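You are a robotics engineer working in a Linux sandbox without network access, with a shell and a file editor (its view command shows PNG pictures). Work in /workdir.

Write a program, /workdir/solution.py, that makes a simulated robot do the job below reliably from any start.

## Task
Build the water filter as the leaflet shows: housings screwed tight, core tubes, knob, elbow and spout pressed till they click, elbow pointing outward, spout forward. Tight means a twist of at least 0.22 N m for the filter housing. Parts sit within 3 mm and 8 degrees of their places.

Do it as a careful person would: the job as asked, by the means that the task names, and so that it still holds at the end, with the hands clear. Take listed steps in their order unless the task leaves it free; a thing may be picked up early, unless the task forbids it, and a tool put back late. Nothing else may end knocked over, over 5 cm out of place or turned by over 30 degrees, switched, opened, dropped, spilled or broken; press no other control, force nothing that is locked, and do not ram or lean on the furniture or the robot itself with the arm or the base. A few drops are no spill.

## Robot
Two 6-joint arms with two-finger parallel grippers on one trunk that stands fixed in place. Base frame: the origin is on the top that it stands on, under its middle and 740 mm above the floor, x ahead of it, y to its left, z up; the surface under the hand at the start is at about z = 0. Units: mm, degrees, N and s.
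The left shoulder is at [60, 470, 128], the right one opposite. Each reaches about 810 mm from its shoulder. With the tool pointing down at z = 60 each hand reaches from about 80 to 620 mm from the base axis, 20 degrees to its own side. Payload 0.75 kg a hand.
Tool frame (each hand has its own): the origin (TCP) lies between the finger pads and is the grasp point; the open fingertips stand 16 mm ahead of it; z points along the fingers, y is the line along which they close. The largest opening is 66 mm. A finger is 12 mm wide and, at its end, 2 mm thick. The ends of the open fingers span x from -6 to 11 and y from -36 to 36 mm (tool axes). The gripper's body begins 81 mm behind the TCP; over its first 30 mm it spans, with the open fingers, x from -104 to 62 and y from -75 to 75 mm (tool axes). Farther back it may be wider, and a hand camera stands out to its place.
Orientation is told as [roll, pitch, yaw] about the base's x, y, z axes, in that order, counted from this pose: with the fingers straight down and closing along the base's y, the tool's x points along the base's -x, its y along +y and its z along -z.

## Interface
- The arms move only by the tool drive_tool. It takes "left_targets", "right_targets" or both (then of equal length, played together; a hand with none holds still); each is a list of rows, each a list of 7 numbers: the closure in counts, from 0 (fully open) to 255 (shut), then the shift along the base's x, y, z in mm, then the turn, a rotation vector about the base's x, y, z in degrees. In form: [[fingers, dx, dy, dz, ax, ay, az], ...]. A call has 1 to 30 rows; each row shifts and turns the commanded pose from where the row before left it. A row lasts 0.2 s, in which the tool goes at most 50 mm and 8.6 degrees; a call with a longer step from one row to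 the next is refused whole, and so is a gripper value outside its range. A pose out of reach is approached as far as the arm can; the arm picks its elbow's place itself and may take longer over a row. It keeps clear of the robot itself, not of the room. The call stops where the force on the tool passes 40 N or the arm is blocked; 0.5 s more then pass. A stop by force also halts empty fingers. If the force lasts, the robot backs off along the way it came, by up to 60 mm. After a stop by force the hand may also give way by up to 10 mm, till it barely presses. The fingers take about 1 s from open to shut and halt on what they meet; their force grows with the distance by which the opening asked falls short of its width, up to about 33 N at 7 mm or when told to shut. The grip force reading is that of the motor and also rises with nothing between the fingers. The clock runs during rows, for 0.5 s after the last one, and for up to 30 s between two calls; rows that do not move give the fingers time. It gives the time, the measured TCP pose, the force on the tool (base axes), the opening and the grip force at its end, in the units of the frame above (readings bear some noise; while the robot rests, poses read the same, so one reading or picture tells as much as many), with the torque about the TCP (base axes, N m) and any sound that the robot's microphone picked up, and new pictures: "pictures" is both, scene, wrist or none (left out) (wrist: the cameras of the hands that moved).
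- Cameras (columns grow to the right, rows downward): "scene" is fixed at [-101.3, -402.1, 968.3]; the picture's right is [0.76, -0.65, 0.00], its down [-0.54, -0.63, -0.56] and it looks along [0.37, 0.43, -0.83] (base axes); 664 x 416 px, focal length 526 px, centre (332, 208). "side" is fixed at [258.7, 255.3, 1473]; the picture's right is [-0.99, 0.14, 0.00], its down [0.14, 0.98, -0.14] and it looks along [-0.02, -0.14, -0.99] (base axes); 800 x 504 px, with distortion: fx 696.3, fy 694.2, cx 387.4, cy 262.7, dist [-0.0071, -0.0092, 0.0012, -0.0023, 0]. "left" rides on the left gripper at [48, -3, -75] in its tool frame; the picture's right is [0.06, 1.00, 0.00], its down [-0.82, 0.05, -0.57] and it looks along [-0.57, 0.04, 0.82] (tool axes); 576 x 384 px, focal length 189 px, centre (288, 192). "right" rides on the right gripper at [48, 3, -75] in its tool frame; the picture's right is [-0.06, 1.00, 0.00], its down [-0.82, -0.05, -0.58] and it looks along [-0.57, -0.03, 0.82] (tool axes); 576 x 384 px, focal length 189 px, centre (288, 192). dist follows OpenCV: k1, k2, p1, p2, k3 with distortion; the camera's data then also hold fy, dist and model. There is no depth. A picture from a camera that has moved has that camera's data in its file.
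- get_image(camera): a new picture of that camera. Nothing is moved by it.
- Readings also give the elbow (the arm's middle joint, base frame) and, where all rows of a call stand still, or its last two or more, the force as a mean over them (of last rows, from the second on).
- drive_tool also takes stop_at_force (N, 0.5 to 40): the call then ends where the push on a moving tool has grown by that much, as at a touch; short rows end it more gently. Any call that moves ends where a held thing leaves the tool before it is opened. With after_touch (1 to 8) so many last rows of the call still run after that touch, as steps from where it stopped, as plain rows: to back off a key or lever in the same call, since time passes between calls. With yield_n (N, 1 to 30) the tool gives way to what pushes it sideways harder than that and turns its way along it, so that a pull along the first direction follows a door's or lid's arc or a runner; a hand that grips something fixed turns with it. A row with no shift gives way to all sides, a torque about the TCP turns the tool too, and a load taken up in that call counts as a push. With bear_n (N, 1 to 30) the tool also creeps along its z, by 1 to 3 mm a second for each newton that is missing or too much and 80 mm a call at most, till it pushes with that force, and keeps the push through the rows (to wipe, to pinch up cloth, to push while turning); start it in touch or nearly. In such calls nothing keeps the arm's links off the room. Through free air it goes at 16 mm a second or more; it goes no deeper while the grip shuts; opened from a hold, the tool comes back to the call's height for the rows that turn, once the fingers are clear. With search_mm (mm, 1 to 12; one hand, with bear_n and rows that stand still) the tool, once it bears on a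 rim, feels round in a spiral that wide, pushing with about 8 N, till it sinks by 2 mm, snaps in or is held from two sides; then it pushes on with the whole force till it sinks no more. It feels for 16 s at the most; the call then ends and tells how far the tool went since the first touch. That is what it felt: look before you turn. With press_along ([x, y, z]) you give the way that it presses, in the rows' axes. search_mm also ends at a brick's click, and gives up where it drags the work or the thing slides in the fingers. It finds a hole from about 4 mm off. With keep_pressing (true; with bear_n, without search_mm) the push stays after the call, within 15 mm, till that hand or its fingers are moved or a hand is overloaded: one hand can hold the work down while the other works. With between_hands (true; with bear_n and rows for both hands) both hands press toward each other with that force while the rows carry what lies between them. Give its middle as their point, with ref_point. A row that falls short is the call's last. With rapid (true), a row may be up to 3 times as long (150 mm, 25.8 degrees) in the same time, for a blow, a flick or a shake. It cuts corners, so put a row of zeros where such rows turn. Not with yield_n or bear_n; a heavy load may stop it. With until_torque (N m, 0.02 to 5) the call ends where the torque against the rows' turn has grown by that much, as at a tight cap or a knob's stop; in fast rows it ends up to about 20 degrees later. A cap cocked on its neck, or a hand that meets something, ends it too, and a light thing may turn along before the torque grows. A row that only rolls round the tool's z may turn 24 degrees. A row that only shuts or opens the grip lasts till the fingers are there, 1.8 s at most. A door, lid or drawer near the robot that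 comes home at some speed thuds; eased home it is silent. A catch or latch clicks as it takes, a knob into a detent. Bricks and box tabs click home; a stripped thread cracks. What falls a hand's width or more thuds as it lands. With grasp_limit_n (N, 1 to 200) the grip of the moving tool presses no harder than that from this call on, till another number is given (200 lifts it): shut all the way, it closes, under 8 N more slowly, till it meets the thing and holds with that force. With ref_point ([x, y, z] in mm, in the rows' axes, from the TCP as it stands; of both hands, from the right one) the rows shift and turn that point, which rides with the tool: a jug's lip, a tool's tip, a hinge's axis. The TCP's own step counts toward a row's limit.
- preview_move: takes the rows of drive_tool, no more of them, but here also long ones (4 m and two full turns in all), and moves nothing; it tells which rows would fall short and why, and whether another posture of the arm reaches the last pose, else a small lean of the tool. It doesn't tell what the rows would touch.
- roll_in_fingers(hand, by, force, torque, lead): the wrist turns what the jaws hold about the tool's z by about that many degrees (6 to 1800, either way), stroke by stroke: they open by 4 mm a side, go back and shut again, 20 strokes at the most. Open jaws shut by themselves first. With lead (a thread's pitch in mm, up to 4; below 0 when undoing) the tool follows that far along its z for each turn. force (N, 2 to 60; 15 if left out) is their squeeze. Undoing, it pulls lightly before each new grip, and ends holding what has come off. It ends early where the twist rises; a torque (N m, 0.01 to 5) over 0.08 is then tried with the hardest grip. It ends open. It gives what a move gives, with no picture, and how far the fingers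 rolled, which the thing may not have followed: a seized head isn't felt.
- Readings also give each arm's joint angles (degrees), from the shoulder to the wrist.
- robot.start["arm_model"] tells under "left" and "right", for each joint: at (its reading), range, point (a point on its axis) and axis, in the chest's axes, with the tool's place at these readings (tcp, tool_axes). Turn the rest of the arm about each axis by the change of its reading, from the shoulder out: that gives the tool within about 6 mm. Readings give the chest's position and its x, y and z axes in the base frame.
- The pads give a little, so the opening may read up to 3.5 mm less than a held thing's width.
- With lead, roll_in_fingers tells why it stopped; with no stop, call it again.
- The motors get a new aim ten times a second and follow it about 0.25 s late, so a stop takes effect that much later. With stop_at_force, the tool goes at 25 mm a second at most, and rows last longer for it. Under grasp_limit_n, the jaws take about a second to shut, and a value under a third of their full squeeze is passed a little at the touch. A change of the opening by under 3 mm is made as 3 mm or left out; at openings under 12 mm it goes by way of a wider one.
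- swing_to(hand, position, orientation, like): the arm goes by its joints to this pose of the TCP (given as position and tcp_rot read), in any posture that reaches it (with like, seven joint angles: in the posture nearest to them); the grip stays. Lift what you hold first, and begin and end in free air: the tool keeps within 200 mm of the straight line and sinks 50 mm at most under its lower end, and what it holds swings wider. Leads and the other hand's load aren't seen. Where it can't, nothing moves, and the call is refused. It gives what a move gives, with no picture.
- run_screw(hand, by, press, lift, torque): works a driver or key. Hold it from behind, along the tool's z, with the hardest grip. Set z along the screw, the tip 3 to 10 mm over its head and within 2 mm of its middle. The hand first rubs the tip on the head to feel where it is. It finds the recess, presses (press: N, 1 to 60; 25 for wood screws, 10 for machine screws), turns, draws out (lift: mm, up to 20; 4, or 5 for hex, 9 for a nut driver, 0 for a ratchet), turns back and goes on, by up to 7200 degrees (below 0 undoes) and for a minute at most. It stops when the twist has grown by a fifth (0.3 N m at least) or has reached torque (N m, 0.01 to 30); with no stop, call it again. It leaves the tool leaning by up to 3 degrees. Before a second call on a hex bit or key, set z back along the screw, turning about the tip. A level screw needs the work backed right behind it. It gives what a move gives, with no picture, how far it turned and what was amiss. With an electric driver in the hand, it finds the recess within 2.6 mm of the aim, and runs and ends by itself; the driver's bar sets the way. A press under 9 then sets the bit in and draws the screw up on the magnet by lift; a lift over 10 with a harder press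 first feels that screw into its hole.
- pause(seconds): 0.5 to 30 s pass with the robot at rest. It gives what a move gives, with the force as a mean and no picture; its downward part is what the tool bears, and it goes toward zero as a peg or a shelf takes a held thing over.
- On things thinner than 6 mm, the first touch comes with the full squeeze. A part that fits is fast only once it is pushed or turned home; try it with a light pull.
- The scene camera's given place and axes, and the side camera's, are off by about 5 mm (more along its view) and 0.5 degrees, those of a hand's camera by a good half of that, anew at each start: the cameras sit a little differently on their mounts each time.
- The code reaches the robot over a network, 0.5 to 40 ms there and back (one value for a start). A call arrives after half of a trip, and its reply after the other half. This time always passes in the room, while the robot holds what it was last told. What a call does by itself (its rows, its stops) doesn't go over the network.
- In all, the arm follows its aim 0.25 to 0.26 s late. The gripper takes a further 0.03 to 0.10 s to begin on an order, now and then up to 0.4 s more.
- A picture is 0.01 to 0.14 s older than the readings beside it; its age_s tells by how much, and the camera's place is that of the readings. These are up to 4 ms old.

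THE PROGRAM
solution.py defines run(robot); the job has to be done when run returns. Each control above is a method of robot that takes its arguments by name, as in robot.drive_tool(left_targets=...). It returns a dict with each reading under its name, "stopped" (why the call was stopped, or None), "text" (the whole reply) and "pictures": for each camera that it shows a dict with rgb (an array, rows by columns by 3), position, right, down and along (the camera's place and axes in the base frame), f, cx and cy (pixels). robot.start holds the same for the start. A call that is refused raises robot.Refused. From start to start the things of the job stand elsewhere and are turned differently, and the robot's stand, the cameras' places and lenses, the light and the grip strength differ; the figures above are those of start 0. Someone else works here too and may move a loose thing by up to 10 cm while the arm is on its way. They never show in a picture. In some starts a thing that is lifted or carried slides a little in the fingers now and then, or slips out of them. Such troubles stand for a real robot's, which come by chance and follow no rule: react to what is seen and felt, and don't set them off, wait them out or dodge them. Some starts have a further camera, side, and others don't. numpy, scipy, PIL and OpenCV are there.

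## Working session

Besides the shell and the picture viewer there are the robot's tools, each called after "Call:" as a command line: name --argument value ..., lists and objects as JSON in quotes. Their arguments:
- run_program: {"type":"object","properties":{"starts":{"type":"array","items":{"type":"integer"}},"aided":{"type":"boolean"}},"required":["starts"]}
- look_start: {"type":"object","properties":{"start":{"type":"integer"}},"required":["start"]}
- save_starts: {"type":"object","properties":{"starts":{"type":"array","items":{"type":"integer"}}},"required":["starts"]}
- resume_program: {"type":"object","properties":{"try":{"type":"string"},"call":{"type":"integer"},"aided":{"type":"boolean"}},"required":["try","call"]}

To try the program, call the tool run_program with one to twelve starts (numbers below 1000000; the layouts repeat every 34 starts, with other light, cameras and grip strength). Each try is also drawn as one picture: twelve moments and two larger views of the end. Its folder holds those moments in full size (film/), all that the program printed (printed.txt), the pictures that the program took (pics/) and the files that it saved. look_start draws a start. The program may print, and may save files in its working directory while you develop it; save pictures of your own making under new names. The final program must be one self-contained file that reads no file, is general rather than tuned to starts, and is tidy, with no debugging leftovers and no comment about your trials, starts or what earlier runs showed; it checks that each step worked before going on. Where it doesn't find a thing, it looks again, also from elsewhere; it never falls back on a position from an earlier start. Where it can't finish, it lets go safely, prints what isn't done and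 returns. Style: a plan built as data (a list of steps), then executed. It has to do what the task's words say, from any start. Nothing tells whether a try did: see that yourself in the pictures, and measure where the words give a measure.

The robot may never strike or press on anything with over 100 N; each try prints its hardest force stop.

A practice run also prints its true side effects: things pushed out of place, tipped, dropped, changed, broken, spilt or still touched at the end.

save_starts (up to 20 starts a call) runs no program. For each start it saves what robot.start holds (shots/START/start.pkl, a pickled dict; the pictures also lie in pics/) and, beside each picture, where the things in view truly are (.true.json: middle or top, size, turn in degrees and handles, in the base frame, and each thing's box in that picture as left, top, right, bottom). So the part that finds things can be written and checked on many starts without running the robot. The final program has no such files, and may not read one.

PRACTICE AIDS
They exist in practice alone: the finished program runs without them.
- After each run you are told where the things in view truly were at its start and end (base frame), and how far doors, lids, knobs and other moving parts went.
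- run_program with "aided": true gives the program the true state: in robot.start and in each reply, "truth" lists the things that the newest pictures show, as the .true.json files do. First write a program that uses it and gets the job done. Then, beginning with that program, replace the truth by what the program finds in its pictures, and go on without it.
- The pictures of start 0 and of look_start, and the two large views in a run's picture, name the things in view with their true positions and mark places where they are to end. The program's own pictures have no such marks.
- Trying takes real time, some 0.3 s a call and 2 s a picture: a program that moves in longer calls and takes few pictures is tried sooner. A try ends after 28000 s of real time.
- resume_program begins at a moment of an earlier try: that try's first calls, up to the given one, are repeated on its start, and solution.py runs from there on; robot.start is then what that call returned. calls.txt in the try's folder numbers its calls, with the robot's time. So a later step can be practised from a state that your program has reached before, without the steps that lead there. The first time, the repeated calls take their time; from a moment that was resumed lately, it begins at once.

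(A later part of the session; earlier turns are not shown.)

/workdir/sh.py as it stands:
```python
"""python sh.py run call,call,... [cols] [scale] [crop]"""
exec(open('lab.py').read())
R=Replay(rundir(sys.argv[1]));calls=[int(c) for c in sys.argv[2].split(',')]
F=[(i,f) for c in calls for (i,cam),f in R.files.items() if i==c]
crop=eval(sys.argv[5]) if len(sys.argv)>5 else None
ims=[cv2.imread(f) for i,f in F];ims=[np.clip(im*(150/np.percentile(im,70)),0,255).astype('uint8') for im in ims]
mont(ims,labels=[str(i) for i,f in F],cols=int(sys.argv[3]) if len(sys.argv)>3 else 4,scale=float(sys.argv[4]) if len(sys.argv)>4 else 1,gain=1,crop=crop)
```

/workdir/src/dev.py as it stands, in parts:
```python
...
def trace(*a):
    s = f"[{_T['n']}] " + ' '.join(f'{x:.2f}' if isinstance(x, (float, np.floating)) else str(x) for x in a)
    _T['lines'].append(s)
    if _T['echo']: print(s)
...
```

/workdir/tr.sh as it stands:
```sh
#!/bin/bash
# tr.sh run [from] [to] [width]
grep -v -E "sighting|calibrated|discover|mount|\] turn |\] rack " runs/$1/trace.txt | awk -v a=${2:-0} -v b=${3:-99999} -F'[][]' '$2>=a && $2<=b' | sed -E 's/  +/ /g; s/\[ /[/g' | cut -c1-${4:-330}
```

Call:
run_program --starts '[0,6,10,13,23,30]'

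```text
start 0: the program ran to its end; ended at 2091 s after 885 calls; force stops 1, the hardest at 47 N; side effects: none; picture: runs/013_start0/film.png
truly, at the start (base frame, mm): filter base middle [308.0, 10.0, 29.0], turned -90.0 degrees; seal ring middle [205.0, 358.0, 19.0], turned -80.0 degrees; white cartridge middle [268.0, -252.0, 35.0], turned 70.0 degrees; top disc middle [431.0, -78.0, 8.0], turned -8.0 degrees; seal ring middle [298.0, 375.0, 19.0], turned -80.0 degrees; black cartridge middle [478.0, -140.0, 35.0], turned 0.0 degrees; top disc middle [150.0, -1.0, 8.0], turned 37.0 degrees; seal ring middle [392.0, 391.0, 19.0], turned -80.0 degrees; green cartridge middle [189.0, -149.0, 35.0], turned 152.0 degrees; top disc middle [440.0, 6.0, 8.0], turned 3.0 degrees; inlet strainer middle [451.0, -393.0, 9.0], turned -61.0 degrees; check valve middle [485.0, -49.0, 9.0], turned 33.0 degrees; core tube middle [205.0, 269.0, 62.0], turned -80.0 degrees; filter housing middle [71.0, -149.0, 28.0], turned -92.0 degrees; core tube middle [260.0, 279.0, 62.0], turned -80.0 degrees; filter housing middle [376.0, -306.0, 28.0], turned -26.0 degrees
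truly, at the end (base frame, mm): filter base middle [306.0, 9.0, 29.0], turned -89.0 degrees; seal ring middle [324.0, 9.0, 30.0], turned -152.0 degrees; white cartridge middle [323.0, 94.0, 79.0], turned 50.0 degrees; top disc middle [325.0, 10.0, 122.0], turned 8.0 degrees; seal ring middle [324.0, -75.0, 31.0], turned -44.0 degrees; black cartridge middle [325.0, 10.0, 79.0], turned 13.0 degrees; top disc middle [323.0, 95.0, 122.0], turned 52.0 degrees; seal ring middle [323.0, 94.0, 30.0], turned -141.0 degrees; green cartridge middle [324.0, -79.0, 80.0], turned 53.0 degrees; top disc middle [329.0, -64.0, 128.0], turned 11.0 degrees; inlet strainer middle [323.0, 153.0, 37.0], turned -21.0 degrees; check valve middle [326.0, -134.0, 37.0], turned 64.0 degrees; core tube middle [324.0, -80.0, 82.0], turned -117.0 degrees; filter housing middle [325.0, -75.0, 91.0], turned -12.0 degrees; core tube middle [324.0, 10.0, 82.0], turned -99.0 degrees; filter housing middle [324.0, 95.0, 91.0], turned -75.0 degrees
TROUBLE 225 sediment housing stopped in row 6 (left hand): the held thing left the tool; the commanded pose is now the 
TROUBLE 352 carbon housing out of reach
TROUBLE 480 mineral housing stopped in row 2 (right hand): the force on the tool passed its limit at 47 N (the reading
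TROUBLE 514 mineral housing the housing did not go into its place
TROUBLE 768 spout the spout could not be taken
TROUBLE 802 spout the spout could not be taken
TROUBLE 843 spout the spout could not be taken
TROUBLE 882 spout out of reach
not done: spout out of reach
calls 885 real 2384 cpu 239

start 6: the program ran to its end; ended at 241 s after 105 calls; force stops 0; side effects: filter core2 is still touched; picture: runs/013_start6/film.png
truly, at the start (base frame, mm): filter base middle [236.0, -53.0, 29.0], turned 2.0 degrees; seal ring middle [243.0, 334.0, 19.0], turned -98.0 degrees; white cartridge middle [301.0, -172.0, 35.0], turned 84.0 degrees; top disc middle [270.0, 116.0, 8.0], turned 55.0 degrees; seal ring middle [337.0, 321.0, 19.0], turned -98.0 degrees; black cartridge middle [462.0, -108.0, 35.0], turned -110.0 degrees; top disc middle [419.0, 137.0, 8.0], turned -82.0 degrees; seal ring middle [432.0, 308.0, 19.0], turned -98.0 degrees; green cartridge middle [379.0, -266.0, 35.0], turned -138.0 degrees; top disc middle [379.0, 64.0, 8.0], turned -23.0 degrees; inlet strainer middle [213.0, 111.0, 9.0], turned 54.0 degrees; check valve middle [449.0, -332.0, 9.0], turned -163.0 degrees; core tube middle [217.0, 250.0, 62.0], turned -98.0 degrees; filter housing middle [177.0, -258.0, 28.0], turned -158.0 degrees; core tube middle [271.0, 242.0, 62.0], turned -98.0 degrees; filter housing middle [333.0, -352.0, 28.0], turned 176.0 degrees
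truly, at the end (base frame, mm): filter base middle [236.0, -53.0, 29.0], turned 2.0 degrees; seal ring middle [150.0, -39.0, 31.0], turned -162.0 degrees; white cartridge middle [301.0, -172.0, 35.0], turned 84.0 degrees; top disc middle [270.0, 116.0, 8.0], turned 55.0 degrees; seal ring middle [235.0, -34.0, 31.0], turned -162.0 degrees; black cartridge middle [462.0, -108.0, 35.0], turned -110.0 degrees; top disc middle [419.0, 137.0, 8.0], turned -82.0 degrees; seal ring middle [321.0, -31.0, 39.0], turned -132.0 degrees; green cartridge middle [379.0, -266.0, 35.0], turned -138.0 degrees; top disc middle [379.0, 64.0, 8.0], turned -23.0 degrees; inlet strainer middle [213.0, 111.0, 9.0], turned 54.0 degrees; check valve middle [449.0, -332.0, 9.0], turned -163.0 degrees; core tube middle [217.0, 250.0, 62.0], turned -98.0 degrees; filter housing middle [177.0, -258.0, 28.0], turned -158.0 degrees; core tube middle [271.0, 242.0, 62.0], turned -98.0 degrees; filter housing middle [333.0, -352.0, 28.0], turned 176.0 degrees
TROUBLE 81 sediment core tube the tube did not click
TROUBLE 91 sediment core tube the tube did not click
TROUBLE 93 sediment core tube the tube sits badly in the fingers
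TROUBLE 103 sediment core tube the tube did not click
not done: sediment core tube the tube did not click
 occurred:

Traceback (most recent call last):
  File "solution.py", line 1979, in run
    try: main(rec)
         ~~~~^^^^^
  File "solution.py", line 1976, in main
    def main(robot): _plain_run(robot)
                     ~~~~~~~~~~^^^^^^^
  File "solution.py", line 1946, in run
    job.put_aside(arm)
    ~~~~~~~~~~~~~^^^^^
  File "solution.py", line 1729, in put_aside
    self.put_down(arm, min(options, key=lambda option: option[0])[1])
    ~~~~~~~~~~~~~^^^^^^^^^^^^^^^^^^^^^^^^^^^^^^^^^^^^^^^^^^^^^^^^^^^^
  File "solution.py", line 1707, in put_down
    part, rest = arm.part, rest @ self.best_turn(arm, at(0, 0, 3) @ rest, TAKE_RISE)
                                  ~~~~~~~~~~~~~~^^^^^^^^^^^^^^^^^^^^^^^^^^^^^^^^^^^^
  File "solution.py", line 1702, in best_turn
    raise Failure(f"the {arm.part.name} sits badly in the fingers")
<run_path>.Failure: the tube sits badly in the fingers

calls 105 real 253 cpu 35

start 10: the program ran to its end; ended at 1222 s after 637 calls; force stops 2, the hardest at 41 N; side effects: filter knob is still touched; picture: runs/013_start10/film.png
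truly, at the start (base frame, mm): filter base middle [239.0, 105.0, 29.0], turned -80.0 degrees; seal ring middle [278.0, 432.0, 19.0], turned -90.0 degrees; white cartridge middle [328.0, -126.0, 35.0], turned 14.0 degrees; top disc middle [510.0, 524.0, 8.0], turned -51.0 degrees; seal ring middle [373.0, 432.0, 19.0], turned -90.0 degrees; black cartridge middle [418.0, 155.0, 35.0], turned 179.0 degrees; top disc middle [476.0, -32.0, 8.0], turned -50.0 degrees; seal ring middle [468.0, 432.0, 19.0], turned -90.0 degrees; green cartridge middle [463.0, 82.0, 35.0], turned 124.0 degrees; top disc middle [384.0, -9.0, 8.0], turned -86.0 degrees; inlet strainer middle [457.0, 233.0, 9.0], turned 54.0 degrees; check valve middle [503.0, 233.0, 9.0], turned -119.0 degrees; core tube middle [263.0, 345.0, 62.0], turned -90.0 degrees; filter housing middle [120.0, -181.0, 28.0], turned -152.0 degrees; core tube middle [318.0, 345.0, 62.0], turned -90.0 degrees; filter housing middle [370.0, -229.0, 28.0], turned -138.0 degrees
truly, at the end (base frame, mm): filter base middle [239.0, 106.0, 29.0], turned -80.0 degrees; seal ring middle [242.0, 193.0, 31.0], turned -141.0 degrees; white cartridge middle [243.0, 194.0, 79.0], turned 19.0 degrees; top disc middle [243.0, 193.0, 122.0], turned -116.0 degrees; seal ring middle [256.0, 110.0, 31.0], turned -157.0 degrees; black cartridge middle [257.0, 108.0, 79.0], turned 158.0 degrees; top disc middle [270.0, 25.0, 122.0], turned -25.0 degrees; seal ring middle [271.0, 25.0, 30.0], turned -155.0 degrees; green cartridge middle [271.0, 26.0, 79.0], turned 104.0 degrees; top disc middle [256.0, 109.0, 122.0], turned -91.0 degrees; inlet strainer middle [232.0, 250.0, 37.0], turned -1.0 degrees; check valve middle [280.0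, -33.0, 37.0], turned -19.0 degrees; core tube middle [242.0, 193.0, 82.0], turned -125.0 degrees; filter housing middle [242.0, 193.0, 91.0], turned -152.0 degrees; core tube middle [256.0, 109.0, 82.0], turned -122.0 degrees; filter housing middle [271.0, 25.0, 91.0], turned 28.0 degrees
TROUBLE 616 knob the knob did not click
TROUBLE 625 knob the knob did not click
TROUBLE 627 knob the knob sits badly in the fingers
TROUBLE 635 knob the knob did not click
not done: knob the knob did not click
 occurred:

Traceback (most recent call last):
  File "solution.py", line 1979, in run
    try: main(rec)
         ~~~~^^^^^
  File "solution.py", line 1976, in main
    def main(robot): _plain_run(robot)
                     ~~~~~~~~~~^^^^^^^
  File "solution.py", line 1946, in run
    job.put_aside(arm)
    ~~~~~~~~~~~~~^^^^^
  File "solution.py", line 1729, in put_aside
    self.put_down(arm, min(options, key=lambda option: option[0])[1])
    ~~~~~~~~~~~~~^^^^^^^^^^^^^^^^^^^^^^^^^^^^^^^^^^^^^^^^^^^^^^^^^^^^
  File "solution.py", line 1707, in put_down
    part, rest = arm.part, rest @ self.best_turn(arm, at(0, 0, 3) @ rest, TAKE_RISE)
                                  ~~~~~~~~~~~~~~^^^^^^^^^^^^^^^^^^^^^^^^^^^^^^^^^^^^
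  File "solution.py", line 1702, in best_turn
    raise Failure(f"the {arm.part.name} sits badly in the fingers")
<run_path>.Failure: the knob sits badly in the fingers

calls 637 real 1557 cpu 93

start 13: the program ran to its end; ended at 1427 s after 558 calls; force stops 2, the hardest at 52 N; side effects: none; picture: runs/013_start13/film.png
truly, at the start (base frame, mm): filter base middle [225.0, -12.0, 29.0], turned -79.0 degrees; seal ring middle [171.0, 312.0, 19.0], turned -90.0 degrees; white cartridge middle [146.0, -295.0, 35.0], turned -52.0 degrees; top disc middle [525.0, 437.0, 8.0], turned 163.0 degrees; seal ring middle [266.0, 312.0, 19.0], turned -90.0 degrees; black cartridge middle [479.0, -373.0, 35.0], turned 9.0 degrees; top disc middle [433.0, 82.0, 8.0], turned -90.0 degrees; seal ring middle [361.0, 312.0, 19.0], turned -90.0 degrees; green cartridge middle [307.0, -259.0, 35.0], turned 24.0 degrees; top disc middle [400.0, -133.0, 8.0], turned -12.0 degrees; inlet strainer middle [460.0, -317.0, 9.0], turned 110.0 degrees; check valve middle [502.0, 137.0, 9.0], turned -145.0 degrees; core tube middle [156.0, 225.0, 62.0], turned -90.0 degrees; filter housing middle [252.0, -342.0, 28.0], turned -154.0 degrees; core tube middle [211.0, 225.0, 62.0], turned -90.0 degrees; filter housing middle [388.0, -223.0, 58.0], turned -110.0 degrees
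truly, at the end (base frame, mm): filter base middle [225.0, -10.0, 29.0], turned -79.0 degrees; seal ring middle [243.0, -7.0, 31.0], turned -154.0 degrees; white cartridge middle [228.0, 76.0, 79.0], turned -42.0 degrees; top disc middle [595.0, 473.0, 8.0], turned 156.0 degrees; seal ring middle [259.0, -90.0, 31.0], turned -64.0 degrees; black cartridge middle [243.0, -6.0, 79.0], turned 65.0 degrees; top disc middle [433.0, 82.0, 8.0], turned -90.0 degrees; seal ring middle [226.0, 76.0, 31.0], turned -152.0 degrees; green cartridge middle [258.0, -90.0, 79.0], turned 35.0 degrees; top disc middle [259.0, -90.0, 122.0], turned -1.0 degrees; inlet strainer middle [447.0, -313.0, 9.0], turned 108.0 degrees; check valve middle [502.0, 137.0, 9.0], turned -145.0 degrees; core tube middle [227.0, 77.0, 82.0], turned -80.0 degrees; filter housing middle [257.0, -348.0, 28.0], turned 133.0 degrees; core tube middle [259.0, -91.0, 82.0], turned -81.0 degrees; filter housing middle [227.0, 77.0, 91.0], turned -109.0 degrees
TROUBLE 168 sediment top disc the disc could not be taken
TROUBLE 194 sediment top disc the disc could not be taken
TROUBLE 220 sediment top disc the disc could not be taken
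TROUBLE 246 sediment top disc the disc could not be taken
not done: sediment top disc the disc could not be taken
TROUBLE 272 carbon top disc the disc could not be taken
TROUBLE 298 carbon top disc the disc could not be taken
TROUBLE 324 carbon top disc the disc could not be taken
TROUBLE 350 carbon top disc the disc could not be taken
not done: carbon top disc the disc could not be taken
TROUBLE 500 carbon housing out of reach
TROUBLE 504 carbon housing out of reach
TROUBLE 508 carbon housing out of reach
TROUBLE 512 carbon housing out of reach
not done: carbon housing out of reach
TROUBLE 516 mineral housing out of reach
TROUBLE 521 mineral housing out of reach
TROUBLE 525 mineral housing out of reach
TROUBLE 529 mineral housing out of reach
not done: mineral housing out of reach
TROUBLE 557 inlet strainer stopped in row 2 (right hand): the force on the tool passed its limit at 40 N (the reading


Traceback (most recent call last):
  File "solution.py", line 1979, in run
    try: main(rec)
         ~~~~^^^^^
  File "solution.py", line 1976, in main
    def main(robot): _plain_run(robot)
                     ~~~~~~~~~~^^^^^^^
  File "solution.py", line 1941, in run
    job.perform(step)
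    ~~~~~~~~~~~^^^^^^
  File "solution.py", line 1911, in perform
    self.recover(step)
    ~~~~~~~~~~~~^^^^^^
  File "solution.py", line 1889, in recover
    arm.relax()
    ~~~~~~~~~^^
  File "solution.py", line 794, in relax
    self.play([self.q + self.lag(self.q, 0)])
    ~~~~~~~~~^^^^^^^^^^^^^^^^^^^^^^^^^^^^^^^^
  File "solution.py", line 724, in play
    raise Interrupted(reply["stopped"] or "out of reach")
<run_path>.Interrupted: stopped in row 2 (right hand): the force on the tool passed its limit at 52 N (the readings are from after the stop); the commanded pose is now the measured one

calls 558 real 1232 cpu 116

start 23: the program ran to its end; ended at 223 s after 96 calls; force stops 0; side effects: none; picture: runs/013_start23/film.png
truly, at the start (base frame, mm): filter base middle [142.0, 13.0, 29.0], turned 90.0 degrees; seal ring middle [154.0, 333.0, 19.0], turned -92.0 degrees; white cartridge middle [208.0, -244.0, 35.0], turned -32.0 degrees; top disc middle [265.0, 53.0, 8.0], turned 136.0 degrees; seal ring middle [249.0, 330.0, 19.0], turned -92.0 degrees; black cartridge middle [487.0, -109.0, 35.0], turned 8.0 degrees; top disc middle [341.0, 46.0, 8.0], turned -79.0 degrees; seal ring middle [344.0, 327.0, 19.0], turned -92.0 degrees; green cartridge middle [406.0, -151.0, 35.0], turned -156.0 degrees; top disc middle [457.0, -30.0, 8.0], turned -43.0 degrees; inlet strainer middle [238.0, -338.0, 9.0], turned -172.0 degrees; check valve middle [158.0, -342.0, 9.0], turned -90.0 degrees; core tube middle [136.0, 246.0, 62.0], turned -92.0 degrees; filter housing middle [491.0, -283.0, 28.0], turned 174.0 degrees; core tube middle [191.0, 245.0, 62.0], turned -92.0 degrees; filter housing middle [348.0, -341.0, 28.0], turned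 132.0 degrees
truly, at the end (base frame, mm): filter base middle [142.0, 13.0, 29.0], turned 90.0 degrees; seal ring middle [124.0, 96.0, 40.0], turned -150.0 degrees; white cartridge middle [208.0, -244.0, 35.0], turned -32.0 degrees; top disc middle [265.0, 53.0, 8.0], turned 136.0 degrees; seal ring middle [125.0, -72.0, 40.0], turned -147.0 degrees; black cartridge middle [487.0, -109.0, 35.0], turned 8.0 degrees; top disc middle [341.0, 46.0, 8.0], turned -79.0 degrees; seal ring middle [125.0, 12.0, 40.0], turned -163.0 degrees; green cartridge middle [406.0, -151.0, 35.0], turned -156.0 degrees; top disc middle [457.0, -30.0, 8.0], turned -43.0 degrees; inlet strainer middle [238.0, -338.0, 9.0], turned -172.0 degrees; check valve middle [158.0, -342.0, 9.0], turned -90.0 degrees; core tube middle [134.0, 250.0, 62.0], turned -92.0 degrees; filter housing middle [491.0, -283.0, 28.0], turned 174.0 degrees; core tube middle [189.0, 248.0, 62.0], turned -92.0 degrees; filter housing middle [348.0, -341.0, 28.0], turned 132.0 degrees
TROUBLE 43 carbon seal ring out of reach
TROUBLE 47 carbon seal ring out of reach
TROUBLE 95 carbon core tube out of reach
rupted(reply["stopped"] or "out of reach")
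<run_path>.Interrupted: out of reach

During handling of the above exception, another exception occurred:

Traceback (most recent call last):
  File "solution.py", line 1979, in run
    try: main(rec)
         ~~~~^^^^^
  File "solution.py", line 1976, in main
    def main(robot): _plain_run(robot)
                     ~~~~~~~~~~^^^^^^^
  File "solution.py", line 1941, in run
    job.perform(step)
    ~~~~~~~~~~~^^^^^^
  File "solution.py", line 1911, in perform
    self.recover(step)
    ~~~~~~~~~~~~^^^^^^
  File "solution.py", line 1889, in recover
    arm.relax()
    ~~~~~~~~~^^
  File "solution.py", line 794, in relax
    self.play([self.q + self.lag(self.q, 0)])
    ~~~~~~~~~^^^^^^^^^^^^^^^^^^^^^^^^^^^^^^^^
  File "solution.py", line 724, in play
    raise Interrupted(reply["stopped"] or "out of reach")
<run_path>.Interrupted: out of reach

calls 96 real 237 cpu 34

start 30: the program ran to its end; ended at 1490 s after 747 calls; force stops 0; side effects: none; picture: runs/013_start30/film.png
truly, at the start (base frame, mm): filter base middle [256.0, 26.0, 29.0], turned 89.0 degrees; seal ring middle [267.0, 341.0, 19.0], turned -82.0 degrees; white cartridge middle [403.0, -77.0, 35.0], turned 49.0 degrees; top disc middle [446.0, 102.0, 8.0], turned 83.0 degrees; seal ring middle [361.0, 355.0, 19.0], turned -82.0 degrees; black cartridge middle [232.0, -385.0, 35.0], turned -88.0 degrees; top disc middle [410.0, -179.0, 8.0], turned 178.0 degrees; seal ring middle [455.0, 368.0, 19.0], turned -82.0 degrees; green cartridge middle [88.0, -100.0, 35.0], turned 76.0 degrees; top disc middle [384.0, 75.0, 8.0], turned 90.0 degrees; inlet strainer middle [462.0, 170.0, 9.0], turned 19.0 degrees; check valve middle [322.0, -367.0, 9.0], turned -19.0 degrees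; core tube middle [264.0, 253.0, 62.0], turned -82.0 degrees; filter housing middle [304.0, -211.0, 28.0], turned -119.0 degrees; core tube middle [319.0, 261.0, 62.0], turned -82.0 degrees; filter housing middle [363.0, -308.0, 58.0], turned -90.0 degrees
truly, at the end (base frame, mm): filter base middle [258.0, 31.0, 29.0], turned 91.0 degrees; seal ring middle [241.0, -54.0, 31.0], turned -147.0 degrees; white cartridge middle [241.0, -54.0, 79.0], turned 79.0 degrees; top disc middle [240.0, 31.0, 122.0], turned 69.0 degrees; seal ring middle [240.0, 31.0, 30.0], turned -151.0 degrees; black cartridge middle [240.0, 32.0, 79.0], turned -46.0 degrees; top disc middle [241.0, -54.0, 122.0], turned -154.0 degrees; seal ring middle [240.0, 115.0, 30.0], turned -151.0 degrees; green cartridge middle [239.0, 115.0, 79.0], turned 106.0 degrees; top disc middle [240.0, 116.0, 122.0], turned 76.0 degrees; inlet strainer middle [242.0, -112.0, 37.0], turned -41.0 degrees; check valve middle [239.0, 173.0, 37.0], turned 132.0 degrees; filter housing middle [239.0, 116.0, 91.0], turned -110.0 degrees; filter housing middle [241.0, -54.0, 91.0], turned -68.0 degrees; filter housing middle [240.0, 31.0, 91.0], turned -37.0 degrees; inlet elbow middle [242.0, -120.0, 62.0], turned 91.0 degrees
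TROUBLE 320 carbon housing out of reach
TROUBLE 342 carbon housing the housing did not go into its place
TROUBLE 723 spout the spout did not click
TROUBLE 731 spout the spout did not click
TROUBLE 742 spout there is no way to bring the spout to its place
TROUBLE 744 spout there is no way to bring the spout to its place
not done: spout there is no way to bring the spout to its place
calls 747 real 1822 cpu 121
```

```bash
cd /workdir; grep -n "screw\|TROUBLE" runs/013_start30/trace.txt | cut -c1-150 | head -20; ./tr.sh 013_start30 215 300 170 | grep -v "settle\|\] base" | head -90
```

```text
257:[218] screw right [np.float64(50.0), np.float64(0.1)] [  66.89   18.27   80.46    0.     81.28 -126.85]
347:[320] TROUBLE carbon housing out of reach
370:[342] TROUBLE carbon housing the housing did not go into its place
392:[366] screw left [np.float64(0.1), np.float64(0.12)] [ -68.32   24.52   70.73    0.     84.75 -126.92]
499:[485] screw left [np.float64(0.1), np.float64(50.0)] [ -63.14    8.59   94.3     0.     77.1  -123.58]
715:[723] TROUBLE spout the spout did not click
723:[731] TROUBLE spout the spout did not click
730:[742] TROUBLE spout there is no way to bring the spout to its place
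731:[744] TROUBLE spout there is no way to bring the spout to its place
[215] enter [1. 0.09 42.21 0.07 -0.11 -0.07] [4.4, 8.1, 4.6]
[218] FITTED sediment housing 0.59 [-0.28 0.59 5.27 -0.26 0.42 -0.04] [0.59 0.59 0.58]
[218] screw right [np.float64(50.0), np.float64(0.1)] [66.89 18.27 80.46 0. 81.28 -126.85]
[223] stroke 0 54.50 [-0.09 -0.01 -1.68 0.17 0.26 -0.1 ] [1.4, 4.8, 17.4] -0.00
[224] roll 24.00 [-0.18 -0.51 -1.87 -0.03 0.23] -103.19 [-0.8, -3.4, 10.5] 0.06 54.50
[225] roll 48.00 [-0.08 -0.6 -1.95 -0.02 0.14] -79.28 [2.6, 4.3, 14.6] 0.06 54.30
[226] roll 72.00 [-0.17 -0.6 -2.15 -0.08 0.08] -55.26 [-0.9, -4.8, 8.0] 0.05 54.30
[227] roll 96.00 [-0.27 -0.6 -2.35 -0.22 0.02] -31.54 [-2.2, -1.5, 9.4] 0.00 54.30
[228] roll 120.00 [-0.28 -0.4 -2.76 -0.3 -0. ] -7.15 [-0.4, -1.8, 10.5] 0.08 54.30
[229] roll 144.00 [-0.28 -0.3 -3.05 -0.27 -0.05] 16.79 [-1.7, -6.7, 7.9] 0.07 54.30
[230] roll 168.00 [-0.29 -0.21 -3.27 -0.45 -0.05] 40.53 [-1.8, -5.5, 5.7] 0.09 54.30
[231] roll 192.00 [-0.18 -0.52 -3.49 0.62 0.23] 64.44 [-4.3, -8.0, 4.2] 0.09 54.30
[232] roll 216.00 [-0.09 -0.42 -3.8 0.59 0.29] 88.46 [1.9, 1.9, 9.1] 0.09 54.30
[233] roll 240.00 [-0.19 -0.42 -4.09 0.43 0.46] 112.56 [3.3, 8.0, 13.7] 0.14 54.30
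[235] FITTED sediment housing 0.50 [-1.28 -0.84 3.21 -0.82 1.17 0.04] [0.5 0.47 0.34]
[243] stroke 1 54.50 [0.71 -0.33 0.79 0.32 0.42 0.08] [3.1, 8.6, 17.3] 0.04
[244] roll 24.00 [0.81 -0.54 0.48 0.23 0.55] -103.80 [4.9, 8.7, 19.4] 0.08 54.50
[245] roll 48.00 [0.61 -0.64 -0.12 0.03 0.65] -80.05 [1.1, 2.3, 15.3] 0.09 54.50
[246] roll 72.00 [0.42 -0.94 -0.41 -0.15 0.56] -55.81 [0.3, -0.4, 14.2] 0.04 54.50
[247] roll 96.00 [0.13 -1.03 -0.58 -0.3 0.32] -31.87 [-4.3, -8.7, 4.8] 0.06 54.50
[248] roll 120.00 [-0.17 -1.03 -0.49 -0.59 0.22] -8.05 [-3.1, -7.6, 5.9] 0.09 54.50
[249] roll 144.00 [-0.37 -0.84 -0.8 -0.84 0.04] 16.08 [-3.6, -6.6, 5.5] 0.11 54.50
[250] roll 168.00 [-0.77 -0.75 -1.32 -1.06 -0.15] 40.00 [-5.1, -9.7, 4.8] 0.07 54.50
[251] roll 192.00 [-0.88 -0.45 -1.74 1.21 0.34] 64.13 [-3.8, -6.0, 5.3] 0.13 54.30
[252] roll 216.00 [-1.09 -0.25 -2.24 1.01 0.57] 87.93 [-5.6, -8.3, 4.3] 0.06 54.30
[253] roll 240.00 [-0.89 0.05 -2.34 0.81 0.52] 111.79 [-1.6, -1.0, 5.8] 0.04 54.30
[255] FITTED sediment housing 0.53 [-1.5 -1.4 0.84 -1.11 1.2 0.11] [0.53 0.47 0.38]
[260] stroke 2 55.10 [0.42 -0.29 1.16 0.35 -0.09 0.29] [-5.8, -6.3, 4.5] -0.01
[261] roll 24.00 [0.42 -0.5 0.95 0.33 0.07] -104.39 [3.7, 9.8, 18.0] 0.12 55.10
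[262] roll 48.00 [0.23 -0.79 0.77 0.34 -0.02] -80.01 [2.4, 4.7, 13.5] 0.09 55.10
[263] roll 72.00 [0.04 -0.98 0.59 0.28 -0.08] -56.05 [1.8, 2.2, 10.6] 0.06 55.10
[264] roll 96.00 [-0.16 -1.08 0.29 0.25 -0.05] -32.03 [-3.0, -4.2, 7.0] 0.06 55.10
[265] roll 120.00 [-0.46 -0.98 0.09 0.18 -0.03] -7.90 [-5.7, -10.2, 3.5] 0.11 55.10
[266] roll 144.00 [-0.66 -0.79 -0.13 -0.01 -0.06] 15.91 [-2.0, -2.8, 7.4] 0.09 55.10
[267] roll 168.00 [-0.86 -0.49 -0.33 -0.08 -0.25] 40.07 [-5.6, -11.5, 2.7] 0.04 55.10
[268] roll 192.00 [-0.96 -0.5 -0.34 0.19 0.18] 64.11 [-2.6, -5.7, 3.8] 0.07 55.10
[269] roll 216.00 [-0.87 -0.2 -0.55 0.19 0.2 ] 88.17 [-3.6, -7.7, 2.2] 0.04 55.10
[270] roll 240.00 [-0.67 0. -0.75 0.09 0.22] 111.76 [-1.9, -1.9, 5.4] 0.13 55.10
[272] FITTED sediment housing 0.54 [-1.43 -2.29 -0.62 -1.16 1.19 0.16] [0.54 0.43 0.42]
[277] stroke 3 54.10 [0.34 -0.49 0.27 -0.08 -0.01 0.09] [3.2, 6.5, 14.6] -0.02
[278] roll 24.00 [0.33 -0.6 0.06 0.07 0.04] -103.43 [6.4, 10.7, 17.0] 0.07 54.10
[279] roll 48.00 [0.33 -0.7 -0.14 -0.05 0.04] -79.76 [-0.7, -1.9, 8.1] 0.07 54.10
[280] roll 72.00 [0.04 -0.69 -0.32 -0.04 -0.06] -55.78 [1.4, 3.2, 12.0] 0.07 54.10
[281] roll 96.00 [-0.16 -0.79 -0.52 -0.05 -0.11] -31.85 [2.0, 4.2, 10.3] 0.10 54.10
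[282] roll 120.00 [-0.36 -0.79 -0.72 -0.15 -0.2 ] -7.72 [2.4, 3.5, 11.7] 0.10 54.10
[283] roll 144.00 [-0.36 -0.7 -0.94 -0.21 -0.19] 16.25 [1.3, -0.2, 9.4] 0.06 54.10
[284] roll 168.00 [-0.47 -0.61 -1.26 -0.41 -0.21] 40.10 [1.6, 1.4, 7.5] 0.11 54.10
[285] roll 192.00 [-0.47 -0.41 -1.47 0.46 0.38] 64.07 [-0.5, 0.2, 7.3] 0.08 54.10
[286] roll 216.00 [-0.38 -0.21 -1.77 0.33 0.33] 88.15 [3.4, 5.3, 11.1] 0.09 54.10
[287] roll 240.00 [-0.27 -0.11 -1.96 0.16 0.44] 111.95 [0.9, 1.3, 8.8] 0.06 54.10
[289] FITTED sediment housing 0.59 [-1.47 -2.81 -3.34 -1.52 1.03 0.06] [0.59 0.42 0.43]
[297] stroke 4 55.10 [-0.47 -0.5 1.06 0.23 -0.02 0.29] [1.9, 6.4, 14.3] 0.03
[298] roll 24.00 [-0.57 -0.39 0.87 0.27 -0.05] -103.59 [0.1, -3.1, 7.7] 0.05 55.10
[299] roll 48.00 [-0.27 -0.39 0.47 0.26 -0.01] -79.54 [6.0, 12.6, 17.0] 0.10 55.10
[300] roll 72.00 [-0.17 -0.28 0.28 0.35 0.03] -55.44 [0.0, -2.0, 9.1] 0.04 55.10
```

View /workdir/runs/013_start30/film.png

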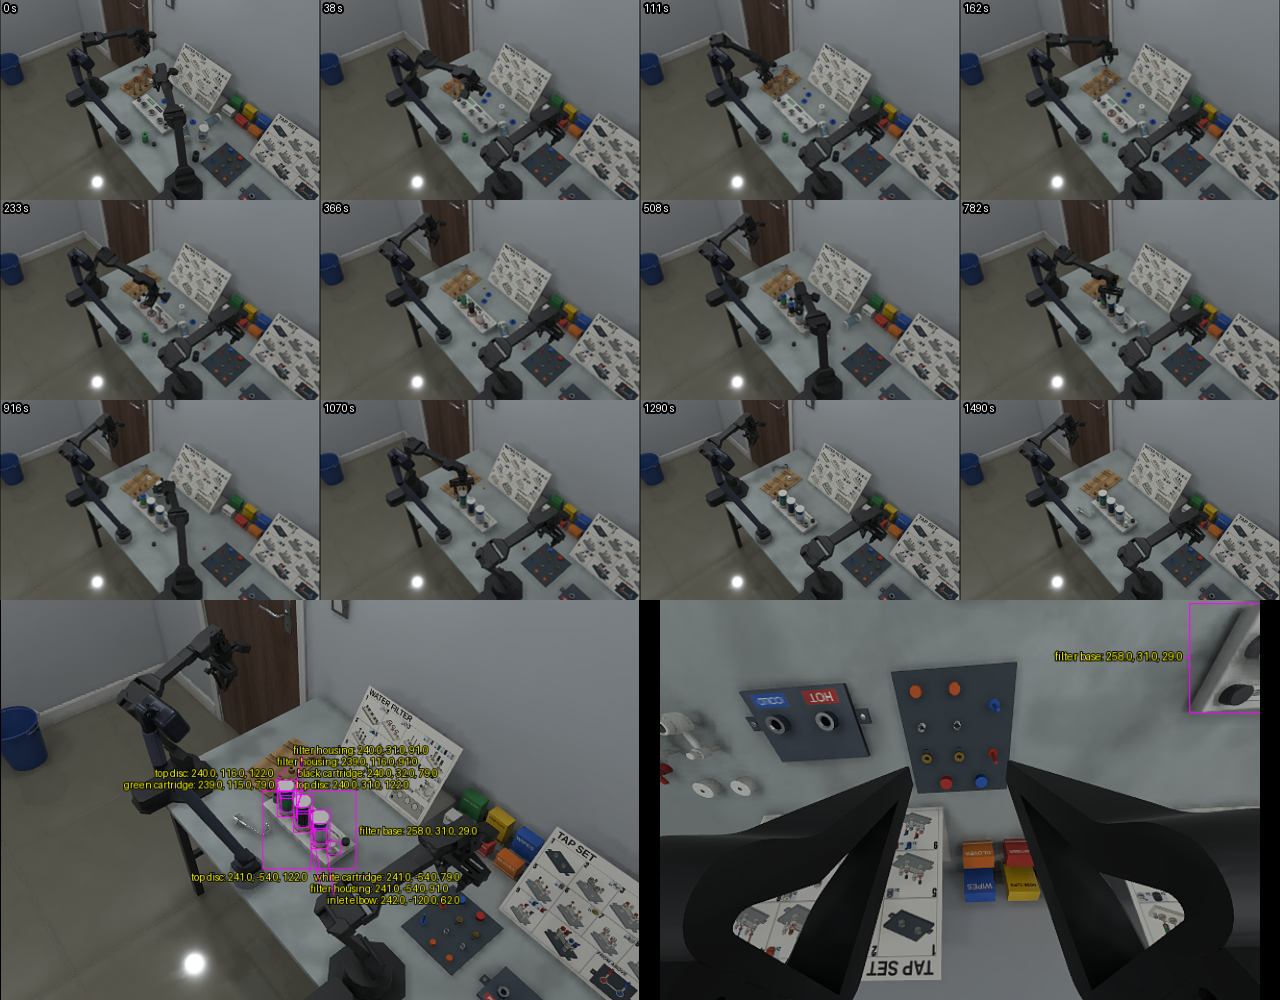

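```bash
cd /workdir && cat > t12.py <<'E'
import sys,re
for r in sys.argv[1:]:
    L=open(f'runs/{r}/trace.txt').read().split('\n');out=[];tot=0
    for l in L:
        if '] screw' in l: out.append('\n'+l.split(' [')[0]+':');tot=0;base=0
        elif '] stroke' in l: base=tot
        elif '] roll' in l:
            w=l.split();tot=base+float(w[2]);tw=float(w[-2])
            if tw>0.16: out.append(f'{int(tot)}:{tw:.2f}')
    print(r,' '.join(out))
E
python t12.py 013_start30 013_start0 013_start10 013_start13; ./tr.sh 013_start30 300 345 230 | grep -v "\] roll"; grep -h "heard" runs/013*/trace.txt | grep -o "heard: [a-z ,]*" | sort | uniq -c
```

```text
013_start30 
[218] screw right: 1104:0.18 1128:0.76 
[366] screw left: 1128:1.03 
[485] screw left: 1104:0.36 1110:0.76
013_start0 
[247] screw left: 1128:0.85 
[379] screw left: 1128:0.97 
[539] screw right: 816:0.17 840:0.17 864:0.21 894:0.34 900:0.40 906:0.39 912:0.34 918:0.33 924:0.32 930:0.41 936:0.40 942:0.29 948:0.27 954:0.39 960:0.36 984:0.31 990:0.27 996:0.25 1002:0.35 1008:0.32 1014:0.34 1020:0.26 1026:0.38 1032:0.44 1038:0.45 1044:0.29 1050:0.40 1056:0.41 1062:0.40 1068:0.41 1074:0.48 1080:0.53 1086:0.47 1092:0.43 1098:0.62
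013_start10 
[220] screw left: 312:0.19 1104:0.46 1110:0.50 1116:0.71 
[348] screw left: 1104:0.53 1110:0.75 
[479] screw left: 1104:0.61
013_start13 
[403] screw left: 480:0.17 1104:0.24 1110:0.55 1116:0.77
[306] base 163 209 [-0.04 0.1 0.51 -0.16 0.43 0.09]
[306] FITTED sediment housing 0.43 [-1.05 0.91 0.56 0.4 0.41 0.03] [0.42 0.41 0.43]
[307] base 256 290 [0.54 -0.09 1.52 0.31 0.31 -0.06]
[307] FITTED sediment housing 0.65 [-0.1 0.39 -3.03 0.06 0.54 -0.02] [0.65 0.65 0.65]
[307] choose carbon housing right 8.17 72 -60 12 [549.52 -267.19 29.15] [0. 0. 1. 390. -270. 0.]
[308] confirm housing 0.43 [0.82 -0.56 -0.11 -0.05 -0.62 -0.48] [0.43 0.42]
[310] choose carbon housing right 8.17 72 -60 12 [545.18 -318.37 29.04] [0. 0. 1. 420. -315. 0.]
[311] confirm housing 0.45 [0.74 -0.83 -0.12 -0.06 -0.57 -0.67] [0.45 0.39]
[312] confirm housing 0.52 [-0.11 0.12 0. 0.01 0.09 0.72] [0.52 0.52]
[312] settle 0 [0.98 -0.37 1.39 -0.2 -0.01 0.3 ]
[313] settle 1 [-0.16 0.5 -0.56 0.02 0.38 0.41]
[314] gripped 54.10 32.60 [0.1 1.23 -0.88 0.18 0.27 0.51]
[315] held housing 54.10 89 196 [0.11 -0.7 -0.02 0.04 -0.03 0.1 ] 87 196 [0.11 -0.7 -0.03 0.1 -0.03 0.08]
[316] held housing 54.10 SLID 76 183 [-0.07 0.25 0.03 0.01 -0.01 0.03] 110 193 [0.26 0.31 2.96 0.03 0.63 0.03]
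[317] stood [-3.49 -1.78 -2.04 -0.51 0.41 -0.17]
[320] TROUBLE carbon housing out of reach
[322] choose carbon housing right 0.64 111 20 9 [416.69 -316.69 -1.93] None
[323] confirm housing 0.51 [4.95 3.34 -0.24 0.15 -0.06 -1.44] [0.51 0.36]
[324] confirm housing 0.46 [-2.44 -1.44 0.93 0.11 -0.35 1.09] [0.46 0.46]
[324] settle 0 [-2.9 3.26 6.86 0.25 -0.33 1.12]
[325] settle 1 [-2.48 2.18 1.74 -0.21 0.9 0.96]
[326] settle 2 [1.33 2.68 4.48 -0.12 0.13 0.47]
[327] settle 3 [1.7 1.97 2.58 0.01 -0.26 0.37]
[328] gripped 54.30 33.00 [1.71 0.24 2.27 -0.01 -0.04 0.1 ]
[329] held housing 54.30 100 262 [-0.75 0.69 0.38 0.09 -0.1 -0.05] 109 238 [6.03 0.34 -9.38 0.26 -2.92 -0.05]
[330] held housing 54.30 SLID 78 257 [0.03 -1.62 0.05 -0.78 0.13 0.44] 118 283 [-6.3 -0.68 3.72 -0.52 4.8 0.1 ]
[330] base 97 115 [0.46 0.27 0.15 0.2 0.14 0.14]
[331] settle 0 [10.64 8.86 2.65 1.24 -0.29 -0.19]
[332] settle 1 [6.86 12.21 7.78 1.72 -0.44 0.29]
[333] settle 2 [1.04 5.24 5.45 0.84 0.01 -0.04]
[334] settle 3 [-0.02 2.16 3.4 0.29 -0.02 0.47]
[335] settle 0 [-1.68 -6.51 -2.92 -0.42 0.06 0.03]
[336] settle 1 [-2.22 -7.63 -4.35 -0.58 0.2 -0.12]
[337] settle 2 [-1.29 -3.67 -0.17 0.07 0.19 -0.64]
[338] settle 3 [-0.04 -2.1 1.18 0.3 -0.06 -0.42]
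[339] enter [0.05 3.05 43.16 0.61 -0.1 0.05] [7.9, 21.9, 3.5]
[340] rubbed 2.50 [-1.84 1.34 42.87 0.41 -0.13 0.01] [5.1, 16.1, -1.2]
[342] rubbed 4.00 [-2.71 1.05 44.7 0.56 -0.27 0.37] [3.1, 7.6, -2.0]
[342] TROUBLE carbon housing the housing did not go into its place
[345] held housing 54.10 97 284 [0.13 -0.88 -0.25 -0.09 -1.17 0.07] 101 265 [7.52 -0.44 11.16 0.16 -5.86 -0.04]
     33 heard: snap
```

```bash
cd /workdir && python - <<'E'
import pickle,glob
for d in sorted(glob.glob('runs/013*')):
    L=pickle.load(open(d+'/log.pkl','rb'))
    seen=0
    for i,(n,k,r,t) in enumerate(L):
        if 'out of reach' in r.get('text',''):
            seen+=1
            if seen<4: print(d,i,[l for l in r['text'].split('\n') if 'out of reach' in l], r['left_position' if 'left_targets' in k else 'right_position'],r[('left' if 'left_targets' in k else 'right')+'_joint angles'],len(k.get('left_targets',k.get('right_targets'))))
E
```

```text
runs/013_start0 352 ['right hand out of reach, approached as far as the arm can: row 8 (row 8: joint 5 at its end (1 is at the shoulder); short by 8.0 mm and 0.0 degrees)'] [362.1, -236.7, 130.3] [23.9, 40.4, 0.0, 68.5, 33.8, 125.3, 31.3] 11
runs/013_start0 882 ['left hand out of reach, approached as far as the arm can: row 10 (row 10: joint 5 at its end (1 is at the shoulder); short by 9.0 mm and 0.0 degrees)'] [158.8, 22.7, 120.3] [84.3, 50.8, 0.0, 38.6, -19.3, 125.8, -27.6] 11
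runs/013_start13 500 ["right hand out of reach, approached as far as the arm can: row 13 (row 13: the arm would meet the robot's body; short by 12.0 mm and 0.0 degrees)"] [223.5, -356.4, 53.0] [44.0, -40.0, 0.0, 164.9, -20.8, 26.9, 37.3] 14
runs/013_start13 504 ["right hand out of reach, approached as far as the arm can: row 8 (row 8: the arm would meet the robot's body; short by 6.0 mm and 0.0 degrees)"] [220.0, -363.4, 52.2] [41.6, -42.1, 0.0, 165.7, -16.4, 28.0, 29.8] 10
runs/013_start13 508 ["right hand out of reach, approached as far as the arm can: row 8 (row 8: the arm would meet the robot's body; short by 5.0 mm and 0.0 degrees)"] [216.1, -370.3, 50.1] [40.1, -43.1, 0.0, 165.9, -13.9, 30.1, 26.3] 9
runs/013_start23 43 ["left hand out of reach, approached as far as the arm can: row 23 (row 23: the arm would meet the robot's body; short by 6.0 mm and 0.0 degrees)"] [168.2, 364.3, 47.1] [45.5, -28.4, 0.0, 153.8, -1.0, 55.5, 34.1] 24
runs/013_start23 47 ["left hand out of reach, approached as far as the arm can: row 2 (row 2: the arm would meet the robot's body; short by 4.0 mm and 1.0 degrees)"] [167.3, 363.5, 46.5] [46.0, -28.4, 0.0, 153.9, -1.1, 55.3, 33.9] 5
runs/013_start23 95 ['left hand out of reach, approached as far as the arm can: row 1 (row 1: the arm is stretched; short by 26.0 mm and 3.0 degrees)'] [130.6, -71.1, 162.3] [83.1, 53.8, 0.0, 15.9, -1.5, 114.0, -1.9] 21
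runs/013_start30 320 ['right hand out of reach, approached as far as the arm can: row 8 (row 8: joint 5 at its end (1 is at the shoulder); short by 5.0 mm and 0.0 degrees)'] [425.5, -278.1, 124.2] [40.3, 45.1, 0.0, 58.2, -33.8, 125.5, -43.2] 10
```

```bash
cd /workdir && python - <<'E'
import pickle,glob
L=pickle.load(open('runs/013_start30/log.pkl','rb'))
print(L[320][2]['text'][-420:]); print(L[320][2]['stopped'])
E
./tr.sh 013_start6 66 105 200 | grep -v "\] base"; ./tr.sh 013_start10 600 637 200 | grep -v "\] base\|settle"
```

```text
e: 0.4
right_joint angles: [40.3, 45.1, 0.0, 58.2, -33.8, 125.5, -43.2]
right_elbow: [254.0, -305.0, 297.8]
right hand out of reach, approached as far as the arm can: row 8 (row 8: joint 5 at its end (1 is at the shoulder); short by 5.0 mm and 0.0 degrees)
right joints allow a turn about the tool's z of: [210.0, -130.0]
chest position: [-0.1, 0.1, 128.0]
chest axes: [[1.0, 0.0, 0.0], [0.0, 1.0, 0.0], [0.0, 0.0, 1.0]]
None
[66] FITTED mineral seal ring 0.56 [0.69 -0.45 10.11 -0.45 -1.57 0.04] [0.51 0.56 0.56 0.56]
[66] choose sediment core tube left 0.00 66 0 4 [323.72 235.17 10.75] None
[67] confirm tube 0.66 [-0.02 1.46 -0.81 0.05 -0.14 0.07] [0.66 0.65]
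[68] confirm tube 0.69 [0.28 -0.12 -0.22 -0.01 -0.12 -0.03] [0.69 0.69]
[68] settle 0 [0.3 -0.76 -1.06 -0.23 0.21 -0.23]
[69] gripped 8.60 28.00 [0.31 -1.14 -0.07 -0.35 0.06 -0.13]
[70] held tube 8.60 34 51 [-0.65 0.21 0.18 0.32 -0.34 0. ] 38 70 [-8.57 -0.12 7.96 0.12 5. 0. ]
[71] held tube 8.60 33 55 [-0.08 -0.16 -0.42 0.12 0.23 0. ] 41 73 [-6.75 -0.33 1.63 -0.29 5.71 -0. ]
[72] settle 0 [2.01 -0.67 1.74 -0.49 -0.18 0.07]
[73] settle 1 [1.09 2.07 -1. 0.1 -0.03 0.06]
[74] settle 2 [-0.21 -1.05 0.31 -0.51 0.12 0.08]
[75] settle 3 [-0.43 -0.83 0.92 -0.41 0.13 0.07]
[76] enter [-0.05 -1.34 42.18 -0.31 0.01 0.03] [1.7, -19.3, 5.6]
[77] rubbed 2.50 [-0.06 3.53 38.54 0.57 0.17 -0.08] [0.3, 0.5, 1.0]
[78] lowered [-0.01 0.07 31.33 -0.22 -0.11 -0.21] [2.5, -22.3, -0.6]
[79] pressed 7 [-0.45 0.23 1.18 -0.13 0.1 -0.21] [-1.1, 0.2, 13.7] 
[80] pressed 12 [-0.45 0.32 0.88 -0.14 0.1 -0.31] [-0.3, -4.4, 22.5] 
[81] pressed 17 [-0.99 3.51 -7.73 0.95 0.27 -0.31] [1.0, -9.0, 23.4] 
[81] TROUBLE sediment core tube the tube did not click
[84] held tube 8.60 24 51 [-1.12 -0.28 -0.43 -0.47 0.01 -0. ] 15 34 [3.72 -0.02 -4.94 -0.31 -3.05 -0. ]
[85] settle 0 [-0.79 -0.06 -0.69 -0.18 0.11 0.01]
[86] settle 1 [-0.05 0. -0.06 -0.16 -0.18 -0.09]
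[87] enter [0.62 0.02 39.24 -0.04 0.16 0.11] [2.0, -12.7, 3.5]
[88] lowered [0.52 -2.97 35.78 -0.72 -0.1 0.09] [1.6, -12.0, 16.2]
[89] pressed 7 [0.87 -3.52 5.97 -1.03 -0.13 0.02] [0.2, -3.1, 19.8] 
[90] pressed 12 [-0.8 4.81 -1.15 0.65 0.19 -0. ] [-0.5, 1.3, 21.3] 
[91] pressed 17 [-0.96 13.22 -21.52 3.24 0.46 0.01] [-0.6, 6.5, 18.1] 
[91] TROUBLE sediment core tube the tube did not click
[93] TROUBLE sediment core tube the tube sits badly in the fingers
[96] held tube 8.60 7 52 [0.85 -0.03 0.34 -0.03 -0.07 -0. ] 12 97 [-1.4 -0.14 8.21 -0.05 25.53 0. ]
[97] settle 0 [-1.14 -0.04 -2.42 0.18 0.17 -0.16]
[98] settle 1 [-1.01 -0.77 -0.33 -0.12 0.15 -0.16]
[99] settle 2 [-0.83 0.94 -2.38 0.31 -0.12 -0.15]
[100] settle 3 [0.43 -1.78 2.31 -0.13 -0.55 0.22]
[101] enter [1.48 -2.51 41.43 -0.51 -0.1 -0.24] [0.3, -2.4, 5.7]
[102] lowered [0.86 -3. 30.44 -0.39 -0.21 -0.07] [-1.8, 4.0, 2.8]
[103] pressed 7 [-0.18 3.6 -12.25 1.47 0.32 0.02] [-0.6, 2.3, 3.8] 
[103] TROUBLE sediment core tube the tube did not click
[105] Traceback (most recent call last):
[602] confirm knob 0.69 [0.95 -1.84 0.06 -0.02 0.02 0.01] [0.69 0.69]
[603] confirm knob 0.70 [0.06 0.25 -0.17 -0.03 0.01 -0.01] [0.7 0.7]
[606] gripped 24.70 30.00 [1.11 -0.81 1.66 -0.2 0.01 0.14]
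[607] held knob 24.70 48 57 [0.15 0.01 -0.24 0.02 -0.09 -0.01] 48 57 [0.19 0.01 -0.31 0.03 -0.27 -0. ]
[608] held knob 24.70 48 57 [0.11 0.05 -0.17 0. -0.08 -0. ] 48 57 [0.13 0.05 -0.19 0.03 -0.24 -0. ]
[611] enter [0.26 -3.29 37.06 -0.63 -0.07 -0.08] [0.2, -0.7, 17.5]
[612] pressed 7 [0.19 -1.4 3.53 -0.81 -0.13 0.07] [-3.4, 4.5, 23.0] 
[613] pressed 12 [-0.2 -1.45 3.15 -0.71 -0.12 -0.03] [0.0, -1.0, 20.5] 
[614] pressed 17 [-0.6 -1.6 2.65 -0.48 -0.2 -0.11] [4.1, -10.0, 26.7] 
[615] pressed 22 [-1.05 1.34 -1.65 0.36 0.21 -0.17] [2.6, -8.1, 26.0] 
[616] pressed 27 [-1.25 1.31 -1.78 0.4 0.1 -0.05] [5.7, -12.6, 32.4] 
[616] TROUBLE knob the knob did not click
[619] held knob 24.20 SLID 6 56 [-2. 0.02 -0.23 -0. 0.02 0. ] 42 42 [-3.72 0.13 -7.96 0.22 21.19 -0.02]
[624] enter [3.69 -3.59 39.11 -0.82 -0.89 0.32] [2.1, 6.5, 17.7]
[625] TOLD stopped in row 6 (left hand): the force on the tool passed its limit at 40 N (the readings are from after the stop); the commanded pose is now the measured one
[625] TROUBLE knob the knob did not click
[627] TROUBLE knob the knob sits badly in the fingers
[631] held knob 24.00 SLID 13 60 [0.73 -0.41 0.27 0.04 0.1 -0.04] 40 47 [-4.92 0.19 4.95 0.22 18.4 -0.09]
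[634] enter [0.62 1.27 38.52 0.35 -0.62 -0.39] [-5.4, -1.2, 18.5]
[635] TOLD stopped in row 6 (left hand): the force on the tool passed its limit at 41 N (the readings are from after the stop); the commanded pose is now the measured one
[635] TROUBLE knob the knob did not click
[637] Traceback (most recent call last):
```

```bash
cd /workdir && grep -h "FITTED.*ring" runs/013_start{0,6,10,13,23,30}/trace.txt | sed -E 's/  +/ /g' | cut -c1-130; grep -n "FITTED.*ring" runs/013_start23/trace.txt | cut -c1-20; python sh.py 013_start23 $(grep "FITTED.*ring" runs/013_start23/trace.txt | sed -E 's/^\[([0-9]+)\].*/\1/' | paste -sd,) 3 2 '(188,110,388,290)'
```

```text
[46] FITTED sediment seal ring 0.86 [ 1.04 -0.51 -0.54 1.16 0.35 0.04] [0.8 0.86 0.86 0.01]
[56] FITTED carbon seal ring 0.52 [ 0.47 0.76 3.76 -2.08 0.02 0.37] [0.52 0.5 0.48 0.5 ]
[69] FITTED mineral seal ring 0.79 [-0.63 -0.29 -0.42 -0.85 0.07 0.39] [0.79 0.79 0.79 0.27]
[40] FITTED sediment seal ring 0.84 [ 0.26 -1.08 -0.84 -1.16 0.53 -0.74] [0.83 0.83 0.84 0.71]
[51] FITTED carbon seal ring 0.83 [-0.42 0.15 -0.93 -0.52 0.78 0.04] [0.81 0.83 0.81 0.09]
[66] FITTED mineral seal ring 0.56 [ 0.69 -0.45 10.11 -0.45 -1.57 0.04] [0.51 0.56 0.56 0.56]
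[40] FITTED sediment seal ring 0.82 [ 0. -0.21 -1.78 -0.16 -0.26 0.02] [0.81 0.81 0.82 0. ]
[53] FITTED carbon seal ring 0.16 [ 0.81 -0.59 9.73 -0.27 -0.27 0.01] [0. 0.16 0.11 0. ]
[64] FITTED mineral seal ring 0.85 [ 0.38 0.07 -1.77 0.25 -2.02 -0.03] [0.85 0.85 0.79 0.01]
[40] FITTED sediment seal ring 0.81 [ 0.75 -0.06 -2.17 1.19 -1.16 -0.03] [0.81 0.81 0.81 0. ]
[52] FITTED carbon seal ring 0.80 [ 1.07 0.12 -0.91 0.24 -0.34 0.04] [0.78 0.79 0.8 0.09]
[63] FITTED mineral seal ring 0.81 [-0.03 1.77 -1.48 0.67 -0.39 -0.09] [0.81 0.79 0.77 0.12]
[42] FITTED sediment seal ring 0.61 [-1.67 -1.09 7.49 0.59 2.49 0.24] [0.5 0.61 0.55 0.51]
[64] FITTED carbon seal ring 0.55 [-2.18 -0.41 6.67 2.02 -0.16 0.24] [0.43 0.54 0.55 0.55]
[78] FITTED mineral seal ring 0.43 [-2.66 -0.44 9.84 -0.99 -0.53 -0.15] [0.34 0.31 0.35 0.43]
[43] FITTED sediment seal ring 0.62 [-1.2 -0.73 8.94 0.26 -0.36 0.05] [0.58 0.56 0.56 0.62]
[55] FITTED carbon seal ring 0.82 [-0.75 0.56 -0.37 -1.34 0.3 0.01] [0.8 0.8 0.82 0. ]
[70] FITTED mineral seal ring 0.80 [-1.82 -0.26 -1.13 -0.41 -0.25 0.02] [0.75 0.77 0.8 0.07]
59:[42] FITTED sedim
81:[64] FITTED carbo
97:[78] FITTED miner
```

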